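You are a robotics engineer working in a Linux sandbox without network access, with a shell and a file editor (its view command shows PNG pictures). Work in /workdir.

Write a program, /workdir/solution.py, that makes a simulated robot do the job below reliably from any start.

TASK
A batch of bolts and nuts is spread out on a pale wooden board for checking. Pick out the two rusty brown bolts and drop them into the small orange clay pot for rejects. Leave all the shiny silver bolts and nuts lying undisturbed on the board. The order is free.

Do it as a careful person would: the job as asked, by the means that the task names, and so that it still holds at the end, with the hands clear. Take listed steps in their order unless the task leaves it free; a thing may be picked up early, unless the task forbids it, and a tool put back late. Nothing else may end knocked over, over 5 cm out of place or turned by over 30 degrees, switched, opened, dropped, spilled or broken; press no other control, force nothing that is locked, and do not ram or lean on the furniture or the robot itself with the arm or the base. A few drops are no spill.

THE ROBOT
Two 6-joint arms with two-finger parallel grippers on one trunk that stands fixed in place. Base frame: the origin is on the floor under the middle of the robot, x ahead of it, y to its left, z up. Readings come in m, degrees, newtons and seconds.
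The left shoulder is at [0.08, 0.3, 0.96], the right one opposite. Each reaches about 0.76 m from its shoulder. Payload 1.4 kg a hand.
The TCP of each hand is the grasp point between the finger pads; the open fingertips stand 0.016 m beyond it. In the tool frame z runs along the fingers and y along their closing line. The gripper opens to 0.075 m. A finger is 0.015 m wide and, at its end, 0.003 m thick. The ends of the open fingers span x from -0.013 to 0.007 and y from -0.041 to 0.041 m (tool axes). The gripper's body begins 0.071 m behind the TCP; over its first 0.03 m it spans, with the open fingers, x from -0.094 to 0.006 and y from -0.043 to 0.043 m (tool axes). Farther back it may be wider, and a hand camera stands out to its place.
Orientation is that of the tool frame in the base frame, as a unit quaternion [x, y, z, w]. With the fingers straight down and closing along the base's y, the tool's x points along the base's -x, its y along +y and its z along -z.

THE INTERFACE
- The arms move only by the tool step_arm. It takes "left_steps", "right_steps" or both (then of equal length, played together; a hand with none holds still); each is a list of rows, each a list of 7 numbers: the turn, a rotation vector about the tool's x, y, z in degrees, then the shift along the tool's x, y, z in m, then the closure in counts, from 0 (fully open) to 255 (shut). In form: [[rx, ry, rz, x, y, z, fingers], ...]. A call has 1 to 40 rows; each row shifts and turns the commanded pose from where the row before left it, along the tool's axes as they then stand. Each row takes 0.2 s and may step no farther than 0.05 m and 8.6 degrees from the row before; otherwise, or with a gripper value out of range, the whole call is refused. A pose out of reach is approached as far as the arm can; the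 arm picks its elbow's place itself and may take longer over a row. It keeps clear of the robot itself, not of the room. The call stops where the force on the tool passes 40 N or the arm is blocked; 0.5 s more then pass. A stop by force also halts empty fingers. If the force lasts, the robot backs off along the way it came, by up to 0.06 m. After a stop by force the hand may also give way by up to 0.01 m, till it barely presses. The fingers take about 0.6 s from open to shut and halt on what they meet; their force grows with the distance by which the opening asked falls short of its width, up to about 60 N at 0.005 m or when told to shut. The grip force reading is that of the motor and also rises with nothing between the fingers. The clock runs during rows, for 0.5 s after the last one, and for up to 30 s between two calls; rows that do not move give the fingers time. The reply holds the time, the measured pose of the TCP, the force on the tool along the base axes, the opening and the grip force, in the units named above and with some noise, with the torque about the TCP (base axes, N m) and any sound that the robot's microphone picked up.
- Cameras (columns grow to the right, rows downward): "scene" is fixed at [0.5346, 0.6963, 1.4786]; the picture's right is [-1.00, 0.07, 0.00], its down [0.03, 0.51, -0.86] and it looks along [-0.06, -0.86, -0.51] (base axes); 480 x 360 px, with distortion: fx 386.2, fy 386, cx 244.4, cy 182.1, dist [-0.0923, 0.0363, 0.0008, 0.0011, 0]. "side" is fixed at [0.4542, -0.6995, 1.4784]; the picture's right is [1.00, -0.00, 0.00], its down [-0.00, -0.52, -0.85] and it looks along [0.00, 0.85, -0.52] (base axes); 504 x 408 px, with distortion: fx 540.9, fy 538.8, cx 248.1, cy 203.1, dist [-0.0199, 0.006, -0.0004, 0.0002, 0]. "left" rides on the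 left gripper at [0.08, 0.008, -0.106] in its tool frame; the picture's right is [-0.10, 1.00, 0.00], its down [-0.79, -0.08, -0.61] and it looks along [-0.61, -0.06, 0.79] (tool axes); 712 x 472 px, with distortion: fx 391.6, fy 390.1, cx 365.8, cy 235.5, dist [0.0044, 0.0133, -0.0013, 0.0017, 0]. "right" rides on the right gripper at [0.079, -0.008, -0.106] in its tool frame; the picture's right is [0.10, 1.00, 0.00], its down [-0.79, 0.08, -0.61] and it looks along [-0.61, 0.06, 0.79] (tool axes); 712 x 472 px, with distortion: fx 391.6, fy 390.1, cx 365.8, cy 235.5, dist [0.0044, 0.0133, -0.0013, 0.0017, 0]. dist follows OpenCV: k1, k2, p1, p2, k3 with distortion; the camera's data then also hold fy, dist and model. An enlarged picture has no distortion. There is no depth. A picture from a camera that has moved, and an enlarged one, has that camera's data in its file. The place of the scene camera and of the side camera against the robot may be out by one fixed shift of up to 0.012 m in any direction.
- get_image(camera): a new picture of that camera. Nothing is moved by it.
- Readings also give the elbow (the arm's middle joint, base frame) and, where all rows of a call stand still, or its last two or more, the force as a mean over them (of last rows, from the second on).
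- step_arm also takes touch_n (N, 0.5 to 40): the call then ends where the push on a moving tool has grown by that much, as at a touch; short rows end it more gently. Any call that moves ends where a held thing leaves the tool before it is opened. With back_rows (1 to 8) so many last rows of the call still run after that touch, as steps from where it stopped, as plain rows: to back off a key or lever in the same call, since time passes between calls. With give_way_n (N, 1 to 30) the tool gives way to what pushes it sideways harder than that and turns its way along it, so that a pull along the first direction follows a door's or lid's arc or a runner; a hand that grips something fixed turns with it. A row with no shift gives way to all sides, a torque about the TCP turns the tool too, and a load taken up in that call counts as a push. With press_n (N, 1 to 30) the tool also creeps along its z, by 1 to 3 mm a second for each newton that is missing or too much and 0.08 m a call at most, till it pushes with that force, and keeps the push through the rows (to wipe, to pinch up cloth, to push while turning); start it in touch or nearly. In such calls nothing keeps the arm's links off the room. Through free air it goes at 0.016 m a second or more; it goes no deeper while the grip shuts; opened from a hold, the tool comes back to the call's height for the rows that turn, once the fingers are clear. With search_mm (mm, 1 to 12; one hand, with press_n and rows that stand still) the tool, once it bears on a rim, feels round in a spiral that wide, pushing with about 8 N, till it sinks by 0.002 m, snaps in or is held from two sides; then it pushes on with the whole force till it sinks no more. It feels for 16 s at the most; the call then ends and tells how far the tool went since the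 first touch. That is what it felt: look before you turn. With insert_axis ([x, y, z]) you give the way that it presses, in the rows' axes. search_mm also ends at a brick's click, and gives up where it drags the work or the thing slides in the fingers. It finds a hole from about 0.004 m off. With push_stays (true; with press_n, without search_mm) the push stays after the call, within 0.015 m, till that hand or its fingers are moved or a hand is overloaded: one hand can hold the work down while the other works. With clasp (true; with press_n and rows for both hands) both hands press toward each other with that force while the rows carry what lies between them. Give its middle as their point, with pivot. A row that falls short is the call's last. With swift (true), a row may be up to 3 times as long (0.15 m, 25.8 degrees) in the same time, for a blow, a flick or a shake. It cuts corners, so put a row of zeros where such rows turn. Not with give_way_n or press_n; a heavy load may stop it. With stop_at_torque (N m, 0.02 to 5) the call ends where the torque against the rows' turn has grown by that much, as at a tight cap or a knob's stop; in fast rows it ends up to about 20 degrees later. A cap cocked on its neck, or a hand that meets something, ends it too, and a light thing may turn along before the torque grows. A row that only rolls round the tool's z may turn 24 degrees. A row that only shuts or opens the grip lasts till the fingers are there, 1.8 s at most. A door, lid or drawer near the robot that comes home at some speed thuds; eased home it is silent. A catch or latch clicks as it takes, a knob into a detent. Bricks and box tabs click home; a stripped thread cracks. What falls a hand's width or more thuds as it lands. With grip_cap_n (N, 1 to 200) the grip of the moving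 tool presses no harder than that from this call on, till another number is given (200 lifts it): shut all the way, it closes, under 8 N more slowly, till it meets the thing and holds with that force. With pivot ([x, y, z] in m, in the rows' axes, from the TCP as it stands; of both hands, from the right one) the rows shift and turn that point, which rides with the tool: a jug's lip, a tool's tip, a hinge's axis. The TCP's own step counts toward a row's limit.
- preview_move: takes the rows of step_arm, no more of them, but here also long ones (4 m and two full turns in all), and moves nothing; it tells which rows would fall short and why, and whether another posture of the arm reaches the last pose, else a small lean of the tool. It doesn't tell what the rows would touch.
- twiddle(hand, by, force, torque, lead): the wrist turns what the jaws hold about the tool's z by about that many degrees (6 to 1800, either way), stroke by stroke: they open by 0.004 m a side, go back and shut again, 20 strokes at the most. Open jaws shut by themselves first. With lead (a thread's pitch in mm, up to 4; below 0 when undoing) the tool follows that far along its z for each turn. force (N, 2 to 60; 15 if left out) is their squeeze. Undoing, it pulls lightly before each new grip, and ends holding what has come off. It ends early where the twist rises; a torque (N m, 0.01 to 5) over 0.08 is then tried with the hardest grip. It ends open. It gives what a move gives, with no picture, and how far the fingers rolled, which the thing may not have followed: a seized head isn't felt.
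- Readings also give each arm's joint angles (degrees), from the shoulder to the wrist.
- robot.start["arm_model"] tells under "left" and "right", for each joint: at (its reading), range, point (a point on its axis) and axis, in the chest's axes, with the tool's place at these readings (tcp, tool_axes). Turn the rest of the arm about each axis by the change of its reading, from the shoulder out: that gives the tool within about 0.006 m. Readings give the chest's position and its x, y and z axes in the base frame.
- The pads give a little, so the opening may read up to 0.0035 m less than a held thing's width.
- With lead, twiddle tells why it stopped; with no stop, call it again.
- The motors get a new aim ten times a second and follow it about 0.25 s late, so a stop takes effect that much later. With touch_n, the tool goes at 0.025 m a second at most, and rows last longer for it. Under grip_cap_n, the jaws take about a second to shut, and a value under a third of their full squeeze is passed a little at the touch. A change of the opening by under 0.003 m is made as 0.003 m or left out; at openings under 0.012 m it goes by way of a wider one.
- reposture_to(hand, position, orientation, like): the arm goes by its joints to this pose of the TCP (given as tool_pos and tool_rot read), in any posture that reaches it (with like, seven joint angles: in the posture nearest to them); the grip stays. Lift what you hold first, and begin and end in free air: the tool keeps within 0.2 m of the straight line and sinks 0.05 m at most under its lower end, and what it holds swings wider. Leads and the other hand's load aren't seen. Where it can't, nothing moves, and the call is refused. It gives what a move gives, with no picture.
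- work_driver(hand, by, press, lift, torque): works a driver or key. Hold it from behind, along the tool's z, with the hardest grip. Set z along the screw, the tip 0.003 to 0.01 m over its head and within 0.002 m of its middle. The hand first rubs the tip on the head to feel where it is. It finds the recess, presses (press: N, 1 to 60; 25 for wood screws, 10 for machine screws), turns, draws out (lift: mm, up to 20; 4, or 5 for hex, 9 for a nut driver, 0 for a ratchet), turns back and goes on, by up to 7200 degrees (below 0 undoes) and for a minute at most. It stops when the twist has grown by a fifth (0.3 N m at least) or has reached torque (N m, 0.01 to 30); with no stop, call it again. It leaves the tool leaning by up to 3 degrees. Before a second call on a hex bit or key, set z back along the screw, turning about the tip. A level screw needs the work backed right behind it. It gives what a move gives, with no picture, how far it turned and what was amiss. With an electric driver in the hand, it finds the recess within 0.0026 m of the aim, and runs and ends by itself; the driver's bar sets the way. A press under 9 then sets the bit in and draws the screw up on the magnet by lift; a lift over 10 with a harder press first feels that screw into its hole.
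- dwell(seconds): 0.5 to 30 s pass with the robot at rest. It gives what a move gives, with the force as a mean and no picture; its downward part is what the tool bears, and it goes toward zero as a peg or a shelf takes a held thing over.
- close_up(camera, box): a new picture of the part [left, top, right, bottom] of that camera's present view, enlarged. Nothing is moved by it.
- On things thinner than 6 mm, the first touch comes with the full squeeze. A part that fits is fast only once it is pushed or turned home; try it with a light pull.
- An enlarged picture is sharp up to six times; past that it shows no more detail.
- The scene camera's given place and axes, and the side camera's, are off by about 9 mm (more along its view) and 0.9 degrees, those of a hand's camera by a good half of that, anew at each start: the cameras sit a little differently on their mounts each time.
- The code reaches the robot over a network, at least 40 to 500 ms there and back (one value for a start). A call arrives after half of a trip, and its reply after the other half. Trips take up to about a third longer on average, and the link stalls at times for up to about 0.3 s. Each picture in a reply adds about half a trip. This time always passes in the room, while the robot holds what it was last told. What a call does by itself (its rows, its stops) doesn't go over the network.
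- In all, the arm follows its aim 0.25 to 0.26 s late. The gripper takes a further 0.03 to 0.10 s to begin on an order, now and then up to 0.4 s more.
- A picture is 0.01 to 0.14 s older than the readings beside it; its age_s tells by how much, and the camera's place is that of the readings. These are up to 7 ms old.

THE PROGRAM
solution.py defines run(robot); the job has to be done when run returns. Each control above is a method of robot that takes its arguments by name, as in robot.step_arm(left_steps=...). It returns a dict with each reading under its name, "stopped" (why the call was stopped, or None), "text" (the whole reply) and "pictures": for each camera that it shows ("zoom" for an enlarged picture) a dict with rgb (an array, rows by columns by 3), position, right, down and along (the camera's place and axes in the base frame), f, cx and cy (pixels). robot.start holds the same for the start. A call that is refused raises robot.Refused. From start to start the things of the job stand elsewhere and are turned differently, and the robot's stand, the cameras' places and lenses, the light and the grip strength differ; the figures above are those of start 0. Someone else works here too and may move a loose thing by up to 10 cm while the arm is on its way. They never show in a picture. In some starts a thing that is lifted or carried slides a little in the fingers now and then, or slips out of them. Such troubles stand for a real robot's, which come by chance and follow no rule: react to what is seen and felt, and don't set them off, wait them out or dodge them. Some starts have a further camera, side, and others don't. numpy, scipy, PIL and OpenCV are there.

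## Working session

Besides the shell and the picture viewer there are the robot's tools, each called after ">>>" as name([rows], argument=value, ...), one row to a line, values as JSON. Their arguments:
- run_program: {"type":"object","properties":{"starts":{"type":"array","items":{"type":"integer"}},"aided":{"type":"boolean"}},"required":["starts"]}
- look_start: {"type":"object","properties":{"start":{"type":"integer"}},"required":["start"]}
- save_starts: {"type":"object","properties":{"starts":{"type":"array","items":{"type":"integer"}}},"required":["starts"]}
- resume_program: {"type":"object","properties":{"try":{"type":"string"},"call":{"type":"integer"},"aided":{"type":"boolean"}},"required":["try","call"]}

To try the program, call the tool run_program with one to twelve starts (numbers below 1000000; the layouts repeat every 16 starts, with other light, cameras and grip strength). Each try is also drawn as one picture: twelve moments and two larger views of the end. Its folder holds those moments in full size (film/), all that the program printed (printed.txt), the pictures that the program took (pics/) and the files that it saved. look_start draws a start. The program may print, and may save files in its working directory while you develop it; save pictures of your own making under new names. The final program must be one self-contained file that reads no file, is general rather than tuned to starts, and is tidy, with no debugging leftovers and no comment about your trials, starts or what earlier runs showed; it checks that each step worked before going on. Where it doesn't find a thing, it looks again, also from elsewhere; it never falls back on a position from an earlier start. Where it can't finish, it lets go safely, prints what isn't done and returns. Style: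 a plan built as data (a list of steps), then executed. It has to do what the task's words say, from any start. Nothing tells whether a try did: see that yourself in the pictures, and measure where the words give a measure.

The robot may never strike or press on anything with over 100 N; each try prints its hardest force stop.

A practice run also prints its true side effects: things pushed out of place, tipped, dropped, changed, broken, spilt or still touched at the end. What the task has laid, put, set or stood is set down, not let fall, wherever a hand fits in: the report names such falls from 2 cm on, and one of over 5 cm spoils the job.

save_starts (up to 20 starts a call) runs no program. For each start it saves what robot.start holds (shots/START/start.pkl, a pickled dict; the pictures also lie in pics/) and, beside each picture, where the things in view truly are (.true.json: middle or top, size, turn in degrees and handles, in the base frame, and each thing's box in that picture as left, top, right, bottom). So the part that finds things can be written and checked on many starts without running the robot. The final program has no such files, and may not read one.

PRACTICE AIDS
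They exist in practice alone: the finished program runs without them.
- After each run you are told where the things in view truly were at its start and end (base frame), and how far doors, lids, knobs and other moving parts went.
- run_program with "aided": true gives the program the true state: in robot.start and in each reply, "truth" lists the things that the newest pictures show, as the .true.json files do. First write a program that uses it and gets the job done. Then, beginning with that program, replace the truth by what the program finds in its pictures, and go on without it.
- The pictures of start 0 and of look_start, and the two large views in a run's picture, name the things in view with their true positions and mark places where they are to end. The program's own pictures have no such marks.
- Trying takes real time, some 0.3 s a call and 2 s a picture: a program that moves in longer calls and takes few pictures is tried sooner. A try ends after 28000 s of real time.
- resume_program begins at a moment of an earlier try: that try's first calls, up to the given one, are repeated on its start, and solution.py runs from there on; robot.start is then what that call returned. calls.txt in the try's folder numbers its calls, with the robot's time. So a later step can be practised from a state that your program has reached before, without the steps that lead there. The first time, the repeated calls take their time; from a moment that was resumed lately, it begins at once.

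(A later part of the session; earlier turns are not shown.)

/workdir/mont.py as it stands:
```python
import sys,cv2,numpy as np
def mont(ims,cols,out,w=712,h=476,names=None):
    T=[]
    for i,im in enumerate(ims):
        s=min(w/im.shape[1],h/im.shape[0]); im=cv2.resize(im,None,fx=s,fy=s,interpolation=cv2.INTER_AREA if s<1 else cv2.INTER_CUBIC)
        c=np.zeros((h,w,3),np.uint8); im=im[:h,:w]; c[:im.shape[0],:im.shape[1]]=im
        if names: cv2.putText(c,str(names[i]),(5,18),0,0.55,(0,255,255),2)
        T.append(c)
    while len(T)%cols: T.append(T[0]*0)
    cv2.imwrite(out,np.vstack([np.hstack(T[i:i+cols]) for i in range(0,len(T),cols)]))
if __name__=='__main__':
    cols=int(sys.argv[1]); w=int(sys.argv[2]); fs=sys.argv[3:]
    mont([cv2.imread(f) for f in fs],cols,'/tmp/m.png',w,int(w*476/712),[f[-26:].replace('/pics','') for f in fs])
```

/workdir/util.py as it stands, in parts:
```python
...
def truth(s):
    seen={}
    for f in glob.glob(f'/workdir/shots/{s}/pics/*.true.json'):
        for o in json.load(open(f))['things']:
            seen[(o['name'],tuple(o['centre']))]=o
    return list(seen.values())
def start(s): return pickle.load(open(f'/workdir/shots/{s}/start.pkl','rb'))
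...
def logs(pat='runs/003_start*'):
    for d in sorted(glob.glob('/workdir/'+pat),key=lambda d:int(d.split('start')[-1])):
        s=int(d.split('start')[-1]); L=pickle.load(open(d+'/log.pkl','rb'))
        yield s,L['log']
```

```bash
cd /workdir && cat dev_f.py; python3 -c "
from util import *
import pprint
for s in range(16):
    T=truth(s)
    b=[o for o in T if o['name']=='sign board'][0]['centre']
    p=[o for o in T if o['name']=='clay pot']
    print(s,b,p[0]['centre'] if p else None, 'side' in start(s)['pictures'])
pprint.pprint(truth(0))
st=start(0); pprint.pprint(st['arm_model'],width=200,compact=True)
print([k for k in st])
"; ls runs runs/003_start0; cat runs/003_start0/printed.txt; cat runs/003_start0/calls.txt | head -30
```

```text
from dev_b import *
X=pickle.load(open('true3.pkl','rb'))
rows={}
def samp(p,P):
    f=cv2.GaussianBlur(p['rgb'].astype(np.float32),(0,0),0.7)+4
    uv=np.int32(proj(p,P)+.5); ok=(uv[:,0]>2)&(uv[:,0]<709)&(uv[:,1]>2)&(uv[:,1]<185)
    if ok.sum()<len(P)*.5: return None
    c=np.log(f[uv[ok,1],uv[ok,0]]); return np.median(np.c_[c[:,0]-c[:,1],c[:,1]-c[:,2],c[:,2]],0)
for s,L in logs():
    T=truth(s); b=np.array([o for o in T if o['name']=='sign board'][0]['centre'])
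    for i,e in enumerate(L):
        if (s,i) not in X or e['tag'] not in('survey','far','potfar'): continue
        p=moved(e['pic'],X[s,i]); g=np.mgrid[.55:.7:.01,-.5:.5:.01].reshape(2,-1).T; g=g[np.abs(g[:,1]-b[1])>.13]; G=np.c_[g,np.full(len(g),.88)]
        uv=proj(p,G); G=G[(uv[:,0]>5)&(uv[:,0]<700)&(uv[:,1]>5)&(uv[:,1]<180)]
        if len(G)<20: continue
        w=samp(p,G); rows.setdefault('bench(abs)',[]).append(w)
        def add(n,P):
            v=samp(p,np.array(P)); 
            if v is not None: rows.setdefault(n,[]).append(v-w)
        add('board near',[b+[-.045,y,.009] for y in np.linspace(0,.1,9)]); add('board far',[b+[.03,y,.009] for y in (-.1,-.095,-.015,.062,.066)])
        for o in T:
            c=np.array(o['centre'])
            if o['name']=='scrap bolt': add('rust',[c+[x,0,0] for x in np.linspace(-.02,.02,9)])
            if o['name']=='hex bolt': add('silver',[c+[x,0,0] for x in np.linspace(-.01,.015,9)]); add('silver head',[c+[-o['size'][0]/2,0,.001]])
            if o['name']=='clay pot': add('pot',[c+[-.035,0,z] for z in np.linspace(-.02,.03,9)])
for n,v in rows.items(): print(f'{n:12s}',len(v),' | '.join(str(np.round(np.percentile(np.array(v)[:,k],[0,10,50,90,100]),2)) for k in range(3)))
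0 [0.59, 0.115, 0.889] [0.574, -0.202, 0.921] True
1 [0.59, -0.04, 0.889] [0.56, -0.275, 0.921] True
2 [0.59, -0.088, 0.889] [0.583, -0.429, 0.921] True
3 [0.64, 0.112, 0.889] [0.69, -0.092, 0.921] True
4 [0.59, -0.047, 0.889] [0.615, -0.407, 0.921] True
5 [0.64, 0.077, 0.889] [0.608, -0.235, 0.921] True
6 [0.64, 0.222, 0.889] [0.588, -0.09, 0.921] True
7 [0.59, 0.026, 0.889] [0.589, -0.281, 0.921] True
8 [0.543, 0.1, 0.889] [0.569, -0.208, 0.921] True
9 [0.64, 0.293, 0.889] [0.624, -0.01, 0.921] True
10 [0.59, 0.287, 0.889] [0.621, -0.023, 0.921] True
11 [0.59, -0.137, 0.889] [0.575, -0.337, 0.921] True
12 [0.64, -0.067, 0.889] [0.593, -0.349, 0.921] True
13 [0.59, -0.079, 0.889] [0.53, -0.421, 0.921] True
14 [0.59, 0.048, 0.889] [0.549, -0.301, 0.921] True
15 [0.59, 0.177, 0.889] [0.671, -0.147, 0.921] True
[{'centre': [0.6, 0.155, 0.906],
  'foot_top_z': [0.894, 0.919],
  'name': 'scrap bolt',
  'size': [0.058, 0.018, 0.021],
  'tilt': 5,
  'yaw': 0.0},
 {'centre': [0.574, -0.202, 0.921],
  'foot_top_z': [0.88, 0.962],
  'name': 'clay pot',
  'size': [0.09, 0.09, 0.082],
  'tilt': 0,
  'yaw': 37.0},
 {'centre': [0.63, 0.075, 0.906],
  'foot_top_z': [0.892, 0.919],
  'name': 'scrap bolt',
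  'size': [0.068, 0.018, 0.021],
  'tilt': 5,
  'yaw': 0.0},
 {'centre': [0.594, 0.115, 0.905],
  'foot_top_z': [0.894, 0.916],
  'name': 'hex bolt',
  'size': [0.056, 0.015, 0.017],
  'tilt': 4,
  'yaw': 0.0},
 {'centre': [0.583, 0.195, 0.904],
  'foot_top_z': [0.895, 0.912],
  'name': 'hex bolt',
  'size': [0.045, 0.012, 0.014],
  'tilt': 4,
  'yaw': 0.0},
 {'centre': [0.627, 0.045, 0.905],
  'foot_top_z': [0.894, 0.916],
  'name': 'hex bolt',
  'size': [0.056, 0.015, 0.017],
  'tilt': 5,
  'yaw': -1.0},
 {'centre': [0.635, 0.132, 0.903],
  'foot_top_z': [0.894, 0.912],
  'name': 'hex bolt',
  'size': [0.045, 0.012, 0.014],
  'tilt': 5,
  'yaw': 0.0},
 {'centre': [0.636, 0.204, 0.903],
  'foot_top_z': [0.894, 0.912],
  'name': 'hex bolt',
  'size': [0.045, 0.012, 0.014],
  'tilt': 5,
  'yaw': 0.0},
 {'centre': [0.58, 0.034, 0.904],
  'foot_top_z': [0.895, 0.912],
  'name': 'hex bolt',
  'size': [0.045, 0.012, 0.014],
  'tilt': 4,
  'yaw': -3.0},
 {'centre': [0.64, 0.155, 0.904],
  'foot_top_z': [0.898, 0.91],
  'name': 'hex nut',
  'size': [0.02, 0.02, 0.012],
  'tilt': 0,
  'yaw': 0.0},
 {'centre': [0.547, 0.075, 0.905],
  'foot_top_z': [0.898, 0.911],
  'name': 'hex nut',
  'size': [0.022, 0.022, 0.013],
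  'tilt': 0,
  'yaw': 0.0},
 {'box': [-5, 441, 145, 482],
  'centre': [0.59, 0.115, 0.889],
  'foot_top_z': [0.88, 0.898],
  'name': 'sign board',
  'size': [0.22, 0.12, 0.018],
  'tilt': 0,
  'yaw': 90.0},
 {'centre': [0.775, 0.2, 0.925],
  'foot_top_z': [0.88, 0.97],
  'name': 'wood block',
  'size': [0.09, 0.04, 0.09],
  'tilt': 0,
  'yaw': -85.0},
 {'centre': [0.8, 0.425, 0.9],
  'corners': [[0.852, 0.458, 0.907],
              [0.748, 0.457, 0.904],
              [0.748, 0.393, 0.904],
              [0.852, 0.392, 0.907]],
  'name': 'yellow sponge',
  'top_z': 0.92},
 {'centre': [0.83, -0.35, 0.911],
  'foot_top_z': [0.88, 0.942],
  'name': 'battery pack',
  'size': [0.076, 0.116, 0.062],
  'tilt': 0,
  'yaw': 8.0}]
{'left': {'at': [0.24, 26.68, 0.0, 93.12, 59.95, 89.76, -0.19],
          'axis': [[0.0, 0.0, -1.0], [0.0043, 1.0, 0.0], [0.0, 0.0, 0.0], [0.0043, 1.0, 0.0], [0.0043, 1.0, 0.0], [1.0, -0.0043, 0.0042], [-0.0042, 0.0042, 1.0]],
          'point': [[0.06, 0.3, -0.0409], [0.08, 0.2999, 0.0], [0.08, 0.2999, 0.0], [0.1985, 0.2994, 0.2359], [0.4409, 0.2984, 0.1662], [0.4808, 0.2982, 0.0924], [0.4414, 0.2982, 0.0569]],
          'range': [[-148.0, 173.0], [-88.0, 118.0], [0.0, 0.0], [2.0, 175.0], [-88.0, 88.0], [2.0, 178.0], [-118.0, 118.0]],
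          'slides': [False, False, False, False, False, False, False],
          'tcp': [0.398, 0.298, -0.0743],
          'tool_axes': [[-1.0, 0.0075, -0.0043], [0.0075, 1.0, -0.0041], [0.0042, -0.0042, -1.0]]},
 'right': {'at': [-0.26, 26.75, 0.0, 93.3, 59.88, 89.56, -0.36],
           'axis': [[0.0, 0.0, 1.0], [0.0046, 1.0, 0.0], [0.0, 0.0, 0.0], [0.0046, 1.0, 0.0], [0.0046, 1.0, 0.0], [-1.0, 0.0046, -0.0011], [0.0012, 0.0077, -1.0]],
           'point': [[0.06, -0.3, -0.0409], [0.08, -0.3001, 0.0], [0.08, -0.3001, 0.0], [0.1988, -0.3006, 0.2357], [0.4409, -0.3017, 0.165], [0.4805, -0.3019, 0.091], [0.4411, -0.3015, 0.0557]],
           'range': [[-148.0, 173.0], [-88.0, 118.0], [0.0, 0.0], [2.0, 175.0], [-88.0, 88.0], [2.0, 178.0], [-118.0, 118.0]],
           'slides': [False, False, False, False, False, False, False],
           'tcp': [0.3972, -0.3005, -0.0754],
           'tool_axes': [[-1.0, -0.0017, -0.0012], [-0.0017, 1.0, 0.0077], [0.0012, 0.0077, -1.0]]}}
['stopped', 'text', 't', 'left_tool_pos', 'left_tool_rot', 'left_contact_force', 'left_wrist_torque', 'left_grip_width', 'left_grasp_force', 'left_joint angles', 'left_elbow', 'right_tool_pos', 'right_tool_rot', 'right_contact_force', 'right_wrist_torque', 'right_grip_width', 'right_grasp_force', 'right_joint angles', 'right_elbow', 'chest position', 'chest axes', 'pictures', 'arm_model']
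runs:
002_start0
003_start0
003_start1
003_start11
003_start13
003_start2
003_start3
003_start5
003_start9
004_start0

runs/003_start0:
calls.txt
film
film.png
log.pkl
pics
printed.txt
solution.py
left [0.397 0.3   0.976] err [-1.6 -1.7 -5.8] [-0.2  0.8 -0.2] None []
left [0.443 0.25  1.065] err [0.3 1.7 7. ] [-0.  -0.9  0.1] None []
left [0.443 0.25  1.065] err [-0.3 -0.1  3.1] [ 0.1 -0.4 -0.1] None []
left [0.413 0.33  1.065] err [ 0.5  0.1 -3.3] [0.5 0.8 0.5] None []
right [ 0.397 -0.3    0.976] err [ 0.9 -0.6 -6.2] [0.3 0.8 0.1] None []
right [ 0.443 -0.25   1.065] err [-2.3  1.3  4.8] [-0.4 -0.7  0. ] None []
right [ 0.443 -0.25   1.065] err [-1.2  1.2  3. ] [ 0.1 -0.4  0. ] None []
right [ 0.413 -0.33   1.065] err [ 1.8 -0.2 -4. ] [-0.3  0.8 -0.5] None []
left [0.498 0.155 1.029] err [-3.1 -2.7  4. ] [-0.9 -0.9 -0.6] None []
left [0.498 0.155 1.029] err [-0.  -0.9  0.4] [ 0.   0.  -0.2] None []
left [0.557 0.155 0.988] err [-0.3 -0.8  1. ] [0.1 0.2 0.3] None []
left [0.557 0.155 0.988] err [ 0.9  0.2 -5.5] [0.2 0.5 0.2] None []
left [0.587 0.155 0.958] err [1.1 2.2 7. ] [ 0.1 -0.7  0.3] None []
left [0.587 0.155 0.958] err [ -2.    2.5 -16. ] [0.7 1.7 0.1] None []
left [0.498 0.155 1.029] err [ 3.  -1.   4.1] [-0.5 -1.  -0.5] None []
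left [0.413 0.33  1.065] err [-0.7  2.4  3.7] [ 0.4 -0.4  0.3] None []
left [0.522 0.075 1.028] err [-9.2  8.5 -0. ] [-0.5  0.9 -0.4] None ['row 10 (row 10: joint 4 at its end (1 is at the shoulder); short by 0.01 m and 0.0 degrees)']
left [0.522 0.075 1.028] err [-7.8  9.2  0.3] [-0.4  0.5  0. ] None ["row 1 (row 1: the arm can't take that pose from this posture; short by 0.012 m and 1.0 degrees)"]
left [0.58  0.075 0.986] err [-1.8 -4.2 -5.8] [ 0.   1.  -0.5] None []
left [0.58  0.075 0.986] err [-0.2  0.5 -2.7] [ 0.3  0.  -0.1] None []
left [0.61  0.075 0.956] err [ 1.5  1.8 15.9] [-0.4 -1.8  0.8] None []
left [0.61  0.075 0.956] err [0.9 0.5 1.7] [-0.2 -0.5 -0.2] None []
left [0.522 0.075 1.028] err [ 28.8   4.7 -31.9] [ 0.5 -3.1 -0.2] None ["row 3 (row 3: the arm can't take that pose from this posture; short by 0.009 m and 1.0 degrees)"]
left [0.413 0.33  1.065] err [ 1.3 -2.7 -2.1] [-0.2 -0.2  0.4] None []
left [ 0.459 -0.09   1.072] err [-6.1 24.8  6.5] [-0.4  0.4  2.3] None ["row 14 (row 14: the arm can't take that pose from this posture; short by 0.023 m and 3.0 degrees)"]
left [ 0.459 -0.09   1.072] err [-7.1 23.7  5.9] [-0.4  0.4  2.2] None ["row 1 (row 1: the arm can't take that pose from this posture; short by 0.024 m and 2.0 degrees)"]
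left [ 0.494 -0.124  1.05 ] err [  0.1  -2.1 -10.6] [ 0.9  1.  -0.1] None []
left [ 0.494 -0.124  1.05 ] err [-0.1 -1.5 -7.2] [ 0.5  0.2 -0.1] None []
left [0.413 0.33  1.065] err [0.1 0.8 4.9] [-0.5 -1.6 -0.2] None []
right [ 0.42  -0.231  1.075] err [-1.8  0.4  3.7] [ 0.4 -0.9  0.6] None []
right [ 0.42  -0.231  1.075] err [-0.2 -0.1  0.9] [0.1 0.1 0.4] None []
right [ 0.469 -0.222  1.054] err [-1.8 -1.9 -0.4] [-0.3  0.8 -0.2] None []
right [ 0.469 -0.222  1.054] err [ 1.3 -0.2  0.5] [-0.1 -0.1 -0.2] None []
right [ 0.413 -0.33   1.065] err [ 4.1 -0.2 -4.1] [-0.1 -0.2 -0.4] None []
1 1.6 s step_arm
2 3.5 s step_arm
3 4.8 s step_arm
4 5.0 s get_image
5 6.7 s step_arm
6 8.6 s step_arm
7 10.5 s step_arm
8 11.8 s step_arm
9 11.9 s get_image
10 13.7 s step_arm
11 16.4 s step_arm
12 17.7 s step_arm
13 17.9 s get_image
14 19.7 s step_arm
15 20.9 s step_arm
16 21.1 s get_image
17 22.7 s step_arm
18 24.2 s step_arm
19 24.4 s get_image
20 26.5 s step_arm
21 29.0 s step_arm
22 32.2 s step_arm
23 33.2 s step_arm
24 33.4 s get_image
25 35.2 s step_arm
26 36.5 s step_arm
27 36.7 s get_image
28 38.2 s step_arm
29 39.5 s step_arm
30 39.7 s get_image
```

View /workdir/start0/pics/000_scene.png

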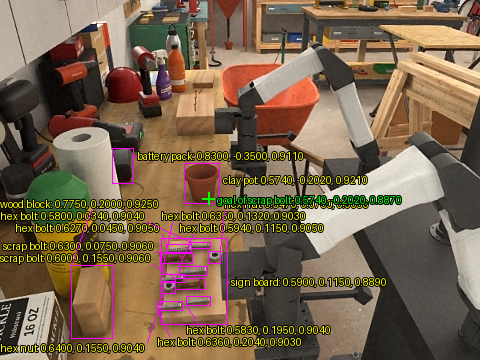

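```bash
cd /workdir && python3 -c "
from util import *
ims=[];names=[]
for s,L in logs():
    if s in (0,5):
        for e in L:
            if e['tag'] in('survey','near','hover','pot'):
                ims.append(e['pic']['rgb'][:260,:,::-1].copy()); names.append(f\"{s} {e['h']} {e['tag']}\")
mont(ims[:14],2,'/tmp/m.png',712,260,names)
"
```

```text
(no output)
```

View /tmp/m.png

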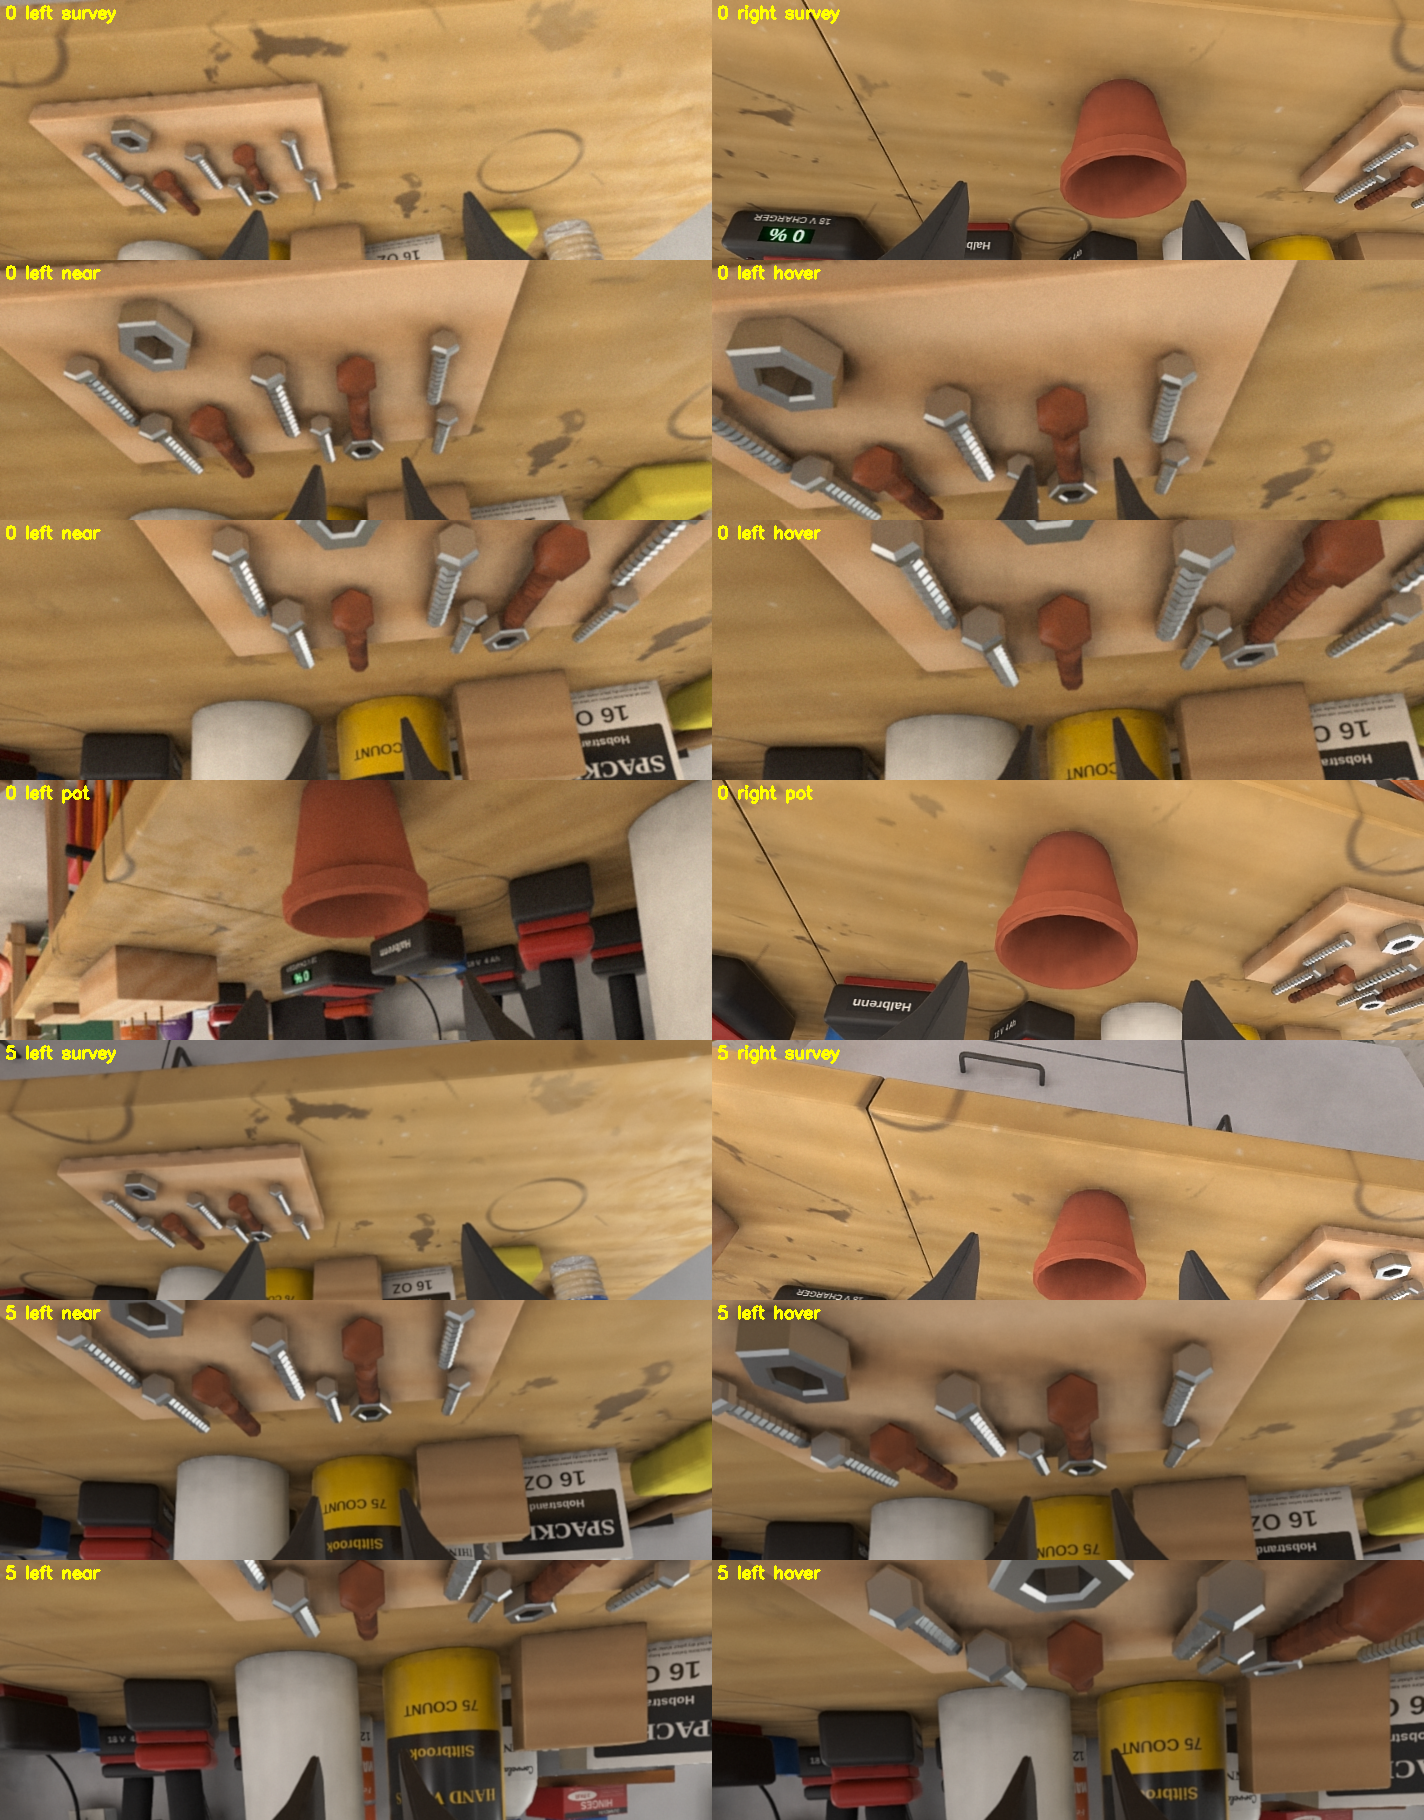

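```bash
cd /workdir && cat dev_e.py; cat solution.py | head -50; tail -c 1500 runs/004_start0/printed.txt; python3 - <<'E'
from util import *
for s,L in logs('runs/003_start0'):
    e=L[0]; print({k:(v if k!='rgb' else v.shape) for k,v in e['pic'].items()}); print(list(e['read']))
print(start(0)['text'][:1500])
E
```

```text
from dev_b import *
import dev_b
X=pickle.load(open('true3.pkl','rb')); data=[]
def boltm(o,d):
    c=np.array(o['centre']); L=o['size'][0]; R=Rot.from_euler('Y',d[4],degrees=True).as_matrix()
    def prism(x0,x1,rg): return np.vstack([np.c_[np.full(len(rg),x),rg] for x in (x0,x1)])@R.T+c
    return [prism(-L/2+d[5]/1e3,-L/2+d[1]/1e3,ring(d[0]/1e3,6,np.pi/2)),prism(-L/2+.004,L/2-d[3]/1e3,ring(d[2]/1e3,12))]
def potm(o,d):
    c=o['centre']; d=np.array(d)/1e3
    def r(rad,z): return np.c_[ring(rad,32),np.full(32,z)]+[c[0],c[1],0.88]
    return [np.r_[r(d[0],0),r(d[1],0.066)],np.r_[r(d[2],d[4]),r(d[3],d[5])]]
for s,L in logs():
    T=[o for o in truth(s) if o['name'] in('scrap bolt','clay pot')]
    for i,e in enumerate(L):
        if (s,i) not in X: continue
        B=blobs(e['pic']['rgb']); q=moved(e['pic'],X[s,i]); pr=[]
        for o in T:
            m=boltm(o,[10.4,7.5,6,0,4.8,0]) if o['name']=='scrap bolt' else potm(o,[30,41,45,45,66,82])
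            if ((np.vstack(m)-q['position'])@q['along']).min()<.05: continue
            c=[np.median(np.abs(sdf(k,[proj(q,P) for P in m]))) for k,_ in B]
            if min(c)<2: pr.append((B[int(np.argmin(c))][0][::2],o))
        if len(pr)>=2: data.append([e['pic'],X[s,i],pr])
print(len(data))
def res(p,x,pr,d):
    q=moved(p,x); return np.concatenate([sdf(k,[proj(q,P) for P in (boltm(o,d[:6]) if o['name']=='scrap bolt' else potm(o,d[6:]))]) for k,o in pr])
d=np.array([10.4,7.5,6,0,4.8,0,30,41,45,45,66,82.])
for it in range(5):
    H=np.eye(12)*.5;g=np.zeros(12);allr=[]
    for e in data:
        p,x,pr=e; x=e[1]=least_squares(lambda z:np.r_[res(p,z,pr,d),(z-x)*[60,60,60,100,100,100]],x,x_scale=.01,loss='cauchy',f_scale=.5,max_nfev=6).x
        r=res(p,x,pr,d); w=1/np.sqrt(1+(r/.5)**2); allr.append(r)
        Jx=np.array([(res(p,x+1e-5*v,pr,d)-r)/1e-5 for v in np.eye(6)]).T*w[:,None]; Jd=np.array([(res(p,x,pr,d+.01*v)-r)/.01 for v in np.eye(12)]).T*w[:,None]
        Jd-=Jx@np.linalg.solve(Jx.T@Jx+np.diag([60,60,60,100,100,100])**2,Jx.T@Jd); H+=Jd.T@Jd; g+=Jd.T@(r*w)
    d-=np.linalg.solve(H,g); print(np.round(d,2),np.median(np.abs(np.concatenate(allr))))
import numpy as np, pickle, os, sys
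sys.path.insert(0,'/workdir')
from kin import *
def run(robot):
    st=robot.start; h='left'; f=open('log.txt','w')
    cmd=[np.array(st[h+'_tool_pos']),Rot.from_quat(st[h+'_tool_rot']).as_matrix()]
    def go(p=None,R=None,d=None,hold=0,n=None,g=150,tag='',**kw):
        p=np.array(cmd[0]+np.array(d)/1000 if p is None else p,float); R=cmd[1] if R is None else R
        rv=Rot.from_matrix(cmd[1].T@R).as_rotvec()
        n=n or int(max(1,np.ceil(np.linalg.norm(p-cmd[0])/0.03),np.ceil(np.degrees(np.linalg.norm(rv))/6)))
        rows=[];Rc=cmd[1]
        for i in range(n):
            rows.append([*np.degrees(rv/n),*(Rc.T@(p-cmd[0])/n),g]); Rc=Rc@Rot.from_rotvec(rv/n).as_matrix()
        rows+=[[0]*6+[g]]*hold
        r=robot.step_arm(**{h+'_steps':[[float(v) for v in row] for row in rows]},**kw)
        cmd[:]=[p,R]; show(r,f'{tag}{d} n{n} h{hold}')
    def show(r,tag):
        Rm=Rot.from_quat(r[h+'_tool_rot']).as_matrix()
        print(f'{tag:22s}',r['t'],'z%.1f'%(r[h+'_tool_pos'][2]*1000),np.round((np.array(r[h+'_tool_pos'])-cmd[0])*1000,1),np.round(np.degrees(Rot.from_matrix(Rm@cmd[1].T).as_rotvec()),1)[1],r[h+'_joint angles'][1],r[h+'_joint angles'][3:5],r[h+'_contact_force'][2],r['stopped'] or '',[v for k,v in r.items() if 'reach' in k] or '',file=f)
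    go([0.42,0.3,1.0],toolR(0,20)); go([0.58,0.15,1.03],toolR(0,48))
    for i in range(2): show(robot.dwell(seconds=1),'dwell')
    go(d=[0,0,-30])
    for i in range(2): show(robot.dwell(seconds=1),'dwell')
    go(d=[0,0,0]); go(d=[0,0,0],hold=2)
    for i in range(3): go(d=[0,0,-7],hold=2)
    for i in range(5): go(d=[0,0,-2])
    for i in range(6): go(d=[0,0,3])
    go(d=[0,0,40]); go(d=[0,0,-30],hold=2); go(d=[0,0,-7],hold=2);go(d=[0,0,0],hold=2)
    go(d=[0,0,40]); go(d=[0,0,-30],n=10); go(d=[0,0,-7],n=4);go(d=[0,0,-3],n=4);go(d=[0,0,0],hold=2)
    go(d=[0,0,40]); go(d=[0,0,-30],n=3,touch_n=15,tag='T'); go(d=[0,0,-7],touch_n=15,tag='T');go(d=[0,0,-3],touch_n=15,tag='T');go(d=[0,0,0],hold=2)
    for i in range(4): go(d=[0,2,0])
    for i in range(4): go(d=[0,-2,0])
    f.close()
{'position': array([0.3258, 0.2577, 1.1297]), 'right': array([0.0901, 0.9949, 0.0452]), 'down': array([ 0.4489, -0.0811,  0.8899]), 'along': array([ 0.8891, -0.0599, -0.4539]), 'f': 391.6, 'cx': 365.8, 'cy': 235.5, 'fy': 390.1, 'dist': array([ 0.0044,  0.0133, -0.0013,  0.0017,  0.    ]), 'model': 'radial', 'age_s': 0.082, 'rgb': (472, 712, 3)}
['stopped', 't', 'left_tool_pos', 'left_tool_rot', 'left_contact_force', 'left_mean force', 'left_wrist_torque', 'left_grip_width', 'left_grasp_force', 'left_joint angles', 'left_elbow', 'right_tool_pos', 'right_tool_rot', 'right_contact_force', 'right_mean force', 'right_wrist_torque', 'right_grip_width', 'right_grasp_force', 'right_joint angles', 'right_elbow', "left joints allow a turn about the tool's z of", 'chest position', 'chest axes', 'truth']
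t: 0.0
left_tool_pos: [0.3978, 0.2981, 0.8859]
left_tool_rot: [0.003, 1.0, -0.002, 0.002]
left_contact_force: [0.3, 0.3, 0.2]
left_wrist_torque: [0.03, -0.02, 0.01]
left_grip_width: 0.0749
left_grasp_force: 0.0
left_joint angles: [0.2, 26.7, 0.0, 93.1, 60.0, 89.8, -0.2]
left_elbow: [0.1989, 0.2991, 1.1959]
right_tool_pos: [0.397, -0.3005, 0.8847]
right_tool_rot: [-0.001, 1.0, 0.004, 0.001]
right_contact_force: [-0.3, 0.3, -0.4]
right_wrist_torque: [-0.02, 0.01, -0.02]
right_grip_width: 0.0749
right_grasp_force: 0.0
right_joint angles: [-0.3, 26.8, 0.0, 93.3, 59.9, 89.6, -0.4]
right_elbow: [0.1991, -0.301, 1.1959]
chest position: [0.0, 0.0, 0.9601]
chest axes: [[1.0, 0.0, 0.0], [0.0, 1.0, 0.0], [0.0, 0.0, 1.0]]
```

```bash
cd /workdir && time python3 dev_e.py; cat runs/004_start0/log.txt; python3 - <<'E'
from util import *
ims=[];names=[]
for s,L in logs():
    ref={}
    for e in L:
        f=np.log(cv2.GaussianBlur(e['pic']['rgb'].astype(np.float32),(0,0),0.7)+4); red=f[...,0]-f[...,1]; yel=f[...,1]-f[...,2]
        if e['tag']=='survey':
            m=(yel>.2)&(red>.08)&(red<.4); m[190:]=0; ref[e['h']]=np.median(red[m]),np.median(yel[m])
        if (e['tag']=='survey' and s in(1,9,13)) or (e['tag']=='hover' and s in (2,3,11)):
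            r,y=ref[e['h']]
            o=(e['pic']['rgb'][...,::-1]//2).copy()
            o[red>r+.08]=(255,0,0); o[red>r+.13]=(0,255,0); o[red>r+.18]=(0,255,255); o[red>r+.3]=(0,0,255); o[red>r+.58]=(255,0,255); o[(red<r-.1)&(yel<y-.27)]=255
            ims.append(o[:270]); names.append(f"{s} {e['h']} {e['tag']} {r:.2f} {y:.2f}")
mont(ims,2,'/tmp/m.png',712,270,names)
E
```

```text
60
[10.31  6.63  5.63  1.6   4.8   0.42 30.41 41.86 46.04 45.94 66.65 81.08] 0.5209233963868485
[10.29  6.26  5.53  2.06  4.97  0.57 30.55 42.19 46.59 46.36 67.23 80.7 ] 0.33021141498153384
[10.29  5.98  5.49  2.35  5.09  0.55 30.56 42.28 46.83 46.54 67.58 80.54] 0.27098787816500547
[10.29  5.84  5.47  2.53  5.15  0.53 30.56 42.3  46.95 46.63 67.84 80.48] 0.25837165990910194
[10.29  5.76  5.46  2.64  5.2   0.52 30.55 42.31 47.03 46.66 68.06 80.47] 0.25677846541537974
None n4 h0             1.4 z994.9 [-0.3 -1.8 -5.1] 0.9 11.1 [88.7, 61.1] -1.4  
None n8 h0             3.7 z1032.6 [-3.4  1.8  2.6] 0.5 28.3 [67.2, 38.4] -4.4  
dwell                  5.4 z1032.9 [-3.3  1.5  2.9] 0.4 28.3 [67.2, 38.4] -2.1  
dwell                  7.1 z1032.9 [-3.3  1.5  2.9] 0.4 28.3 [67.2, 38.3] -1.6  
[0, 0, -30] n2 h0      8.4 z1003.8 [-0.5  0.4  3.8] 0.2 28.3 [74.0, 31.4] 2.4  
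dwell                  10.1 z1003.3 [-0.5  0.5  3.3] 0.2 28.3 [74.1, 31.3] 2.0  
dwell                  11.9 z1002.9 [-0.5  0.5  2.9] 0.2 28.3 [74.1, 31.3] 2.1  
[0, 0, 0] n1 h0        12.8 z1002.9 [-0.5  0.5  2.9] 0.2 28.3 [74.1, 31.3] 1.5  
[0, 0, 0] n1 h2        14.1 z1002.8 [-0.6  0.5  2.8] 0.2 28.3 [74.1, 31.3] 1.6  
[0, 0, -7] n1 h2       15.3 z995.3 [-0.7  0.6  2.3] 0.4 28.3 [75.8, 29.7] 1.1  
[0, 0, -7] n1 h2       16.6 z988.5 [-0.6  0.9  2.5] 0.2 28.3 [77.4, 28.1] 1.9  
[0, 0, -7] n1 h2       17.9 z981.5 [-0.8  1.2  2.5] 0.2 28.3 [78.9, 26.5] 1.1  
[0, 0, -2] n1 h0       18.9 z981.7 [-0.2  0.4  4.7] -0.0 28.3 [79.0, 26.2] 0.8  
[0, 0, -2] n1 h0       19.8 z980.0 [-0.1  0.3  5. ] -0.1 28.3 [79.4, 25.7] 2.7  
[0, 0, -2] n1 h0       20.7 z977.2 [-1.   0.2  4.2] -0.0 28.3 [80.0, 25.2] 2.1  
[0, 0, -2] n1 h0       21.6 z975.1 [-0.8  0.4  4.1] -0.0 28.3 [80.5, 24.7] 1.4  
[0, 0, -2] n1 h0       22.5 z973.8 [-0.8  0.4  4.8] -0.0 28.3 [80.8, 24.4] 1.3  
[0, 0, 3] n1 h0        23.4 z973.9 [-0.9  0.4  1.9] -0.0 28.3 [80.8, 24.4] 0.6  
[0, 0, 3] n1 h0        24.2 z973.6 [-1.3  1.2 -1.4] 0.2 28.4 [80.7, 24.7] -3.3  
[0, 0, 3] n1 h0        25.1 z975.4 [-1.9  0.7 -2.6] 0.4 28.3 [80.3, 25.3] -1.8  
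[0, 0, 3] n1 h0        26.0 z978.1 [-1.2  0.7 -2.9] 0.4 28.3 [79.6, 25.8] -1.8  
[0, 0, 3] n1 h0        26.9 z981.9 [-0.7  0.3 -2.1] 0.2 28.3 [78.9, 26.5] -2.0  
[0, 0, 3] n1 h0        27.8 z985.4 [-0.7  0.6 -1.6] 0.4 28.3 [78.1, 27.4] -1.4  
[0, 0, 40] n2 h0       28.8 z1030.8 [-1.2  0.2  3.8] -0.2 28.4 [67.9, 37.1] -3.6  
[0, 0, -30] n2 h2      30.3 z997.8 [-1.3  0.4  0.8] 0.4 28.3 [75.1, 30.6] 2.0  
[0, 0, -7] n1 h2       31.6 z990.6 [-1.3  1.   0.6] 0.5 28.3 [76.7, 29.0] 1.2  
[0, 0, 0] n1 h2        32.9 z990.5 [-1.3  1.   0.5] 0.5 28.3 [76.7, 29.0] 1.3  
[0, 0, 40] n2 h0       34.0 z1030.5 [-1.8  1.2  0.5] -0.0 28.4 [67.8, 37.3] -3.3  
[0, 0, -30] n10 h0     36.6 z1003.1 [-0.4  0.2  3.1] 0.2 28.3 [74.0, 31.3] 1.7  
[0, 0, -7] n4 h0       38.1 z996.0 [-0.6 -0.1  3. ] 0.2 28.4 [75.6, 29.8] 1.9  
[0, 0, -3] n4 h0       39.6 z994.7 [ 0.  -0.4  4.7] 0.1 28.4 [76.0, 29.3] 1.8  
[0, 0, 0] n1 h2        40.9 z994.6 [ 0.  -0.4  4.6] 0.1 28.4 [76.0, 29.2] 1.4  
[0, 0, 40] n2 h0       42.0 z1035.4 [-0.1  0.5  5.4] -0.4 28.6 [66.7, 37.8] -3.2  
T[0, 0, -30] n3 h0     43.8 z1002.3 [-0.9 -0.4  2.3] 0.5 28.5 [73.8, 31.6] 2.3  
T[0, 0, -7] n1 h0      44.8 z995.9 [-0.9 -0.3  2.9] 0.5 28.5 [75.2, 30.2] 1.3  
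T[0, 0, -3] n1 h0      45.7 z992.8 [-0.5 -0.3  2.8] 0.4 28.5 [76.1, 29.3] 2.3  
[0, 0, 0] n1 h2        47.0 z992.6 [-0.5 -0.3  2.6] 0.4 28.5 [76.1, 29.3] 1.2  
[0, 2, 0] n1 h0        47.9 z990.7 [-0.3 -1.1  0.7] 0.5 28.5 [76.5, 29.0] 1.2  
[0, 2, 0] n1 h0        48.7 z989.6 [-0.3 -1.4 -0.4] 0.5 28.5 [76.7, 28.8] 2.1  
[0, 2, 0] n1 h0        49.6 z987.8 [-0.4 -1.  -2.2] 0.6 28.5 [77.0, 28.7] 0.8  
[0, 2, 0] n1 h0        50.5 z987.0 [-0.2 -0.9 -3. ] 0.7 28.5 [77.2, 28.6] 0.3  
[0, -2, 0] n1 h0       51.4 z986.9 [-0.6  0.1 -3.1] 0.7 28.4 [77.2, 28.6] 1.3  
[0, -2, 0] n1 h0       52.2 z986.8 [-0.7  0.6 -3.2] 0.7 28.5 [77.2, 28.6] 0.6  
[0, -2, 0] n1 h0       53.1 z986.7 [-0.9  1.6 -3.3] 0.7 28.5 [77.2, 28.6] -1.9  
[0, -2, 0] n1 h0       54.0 z986.8 [-1.4  2.5 -3.2] 0.7 28.5 [77.2, 28.6] -1.4  
real	0m12.380s
user	0m12.226s
sys	0m0.294s
```

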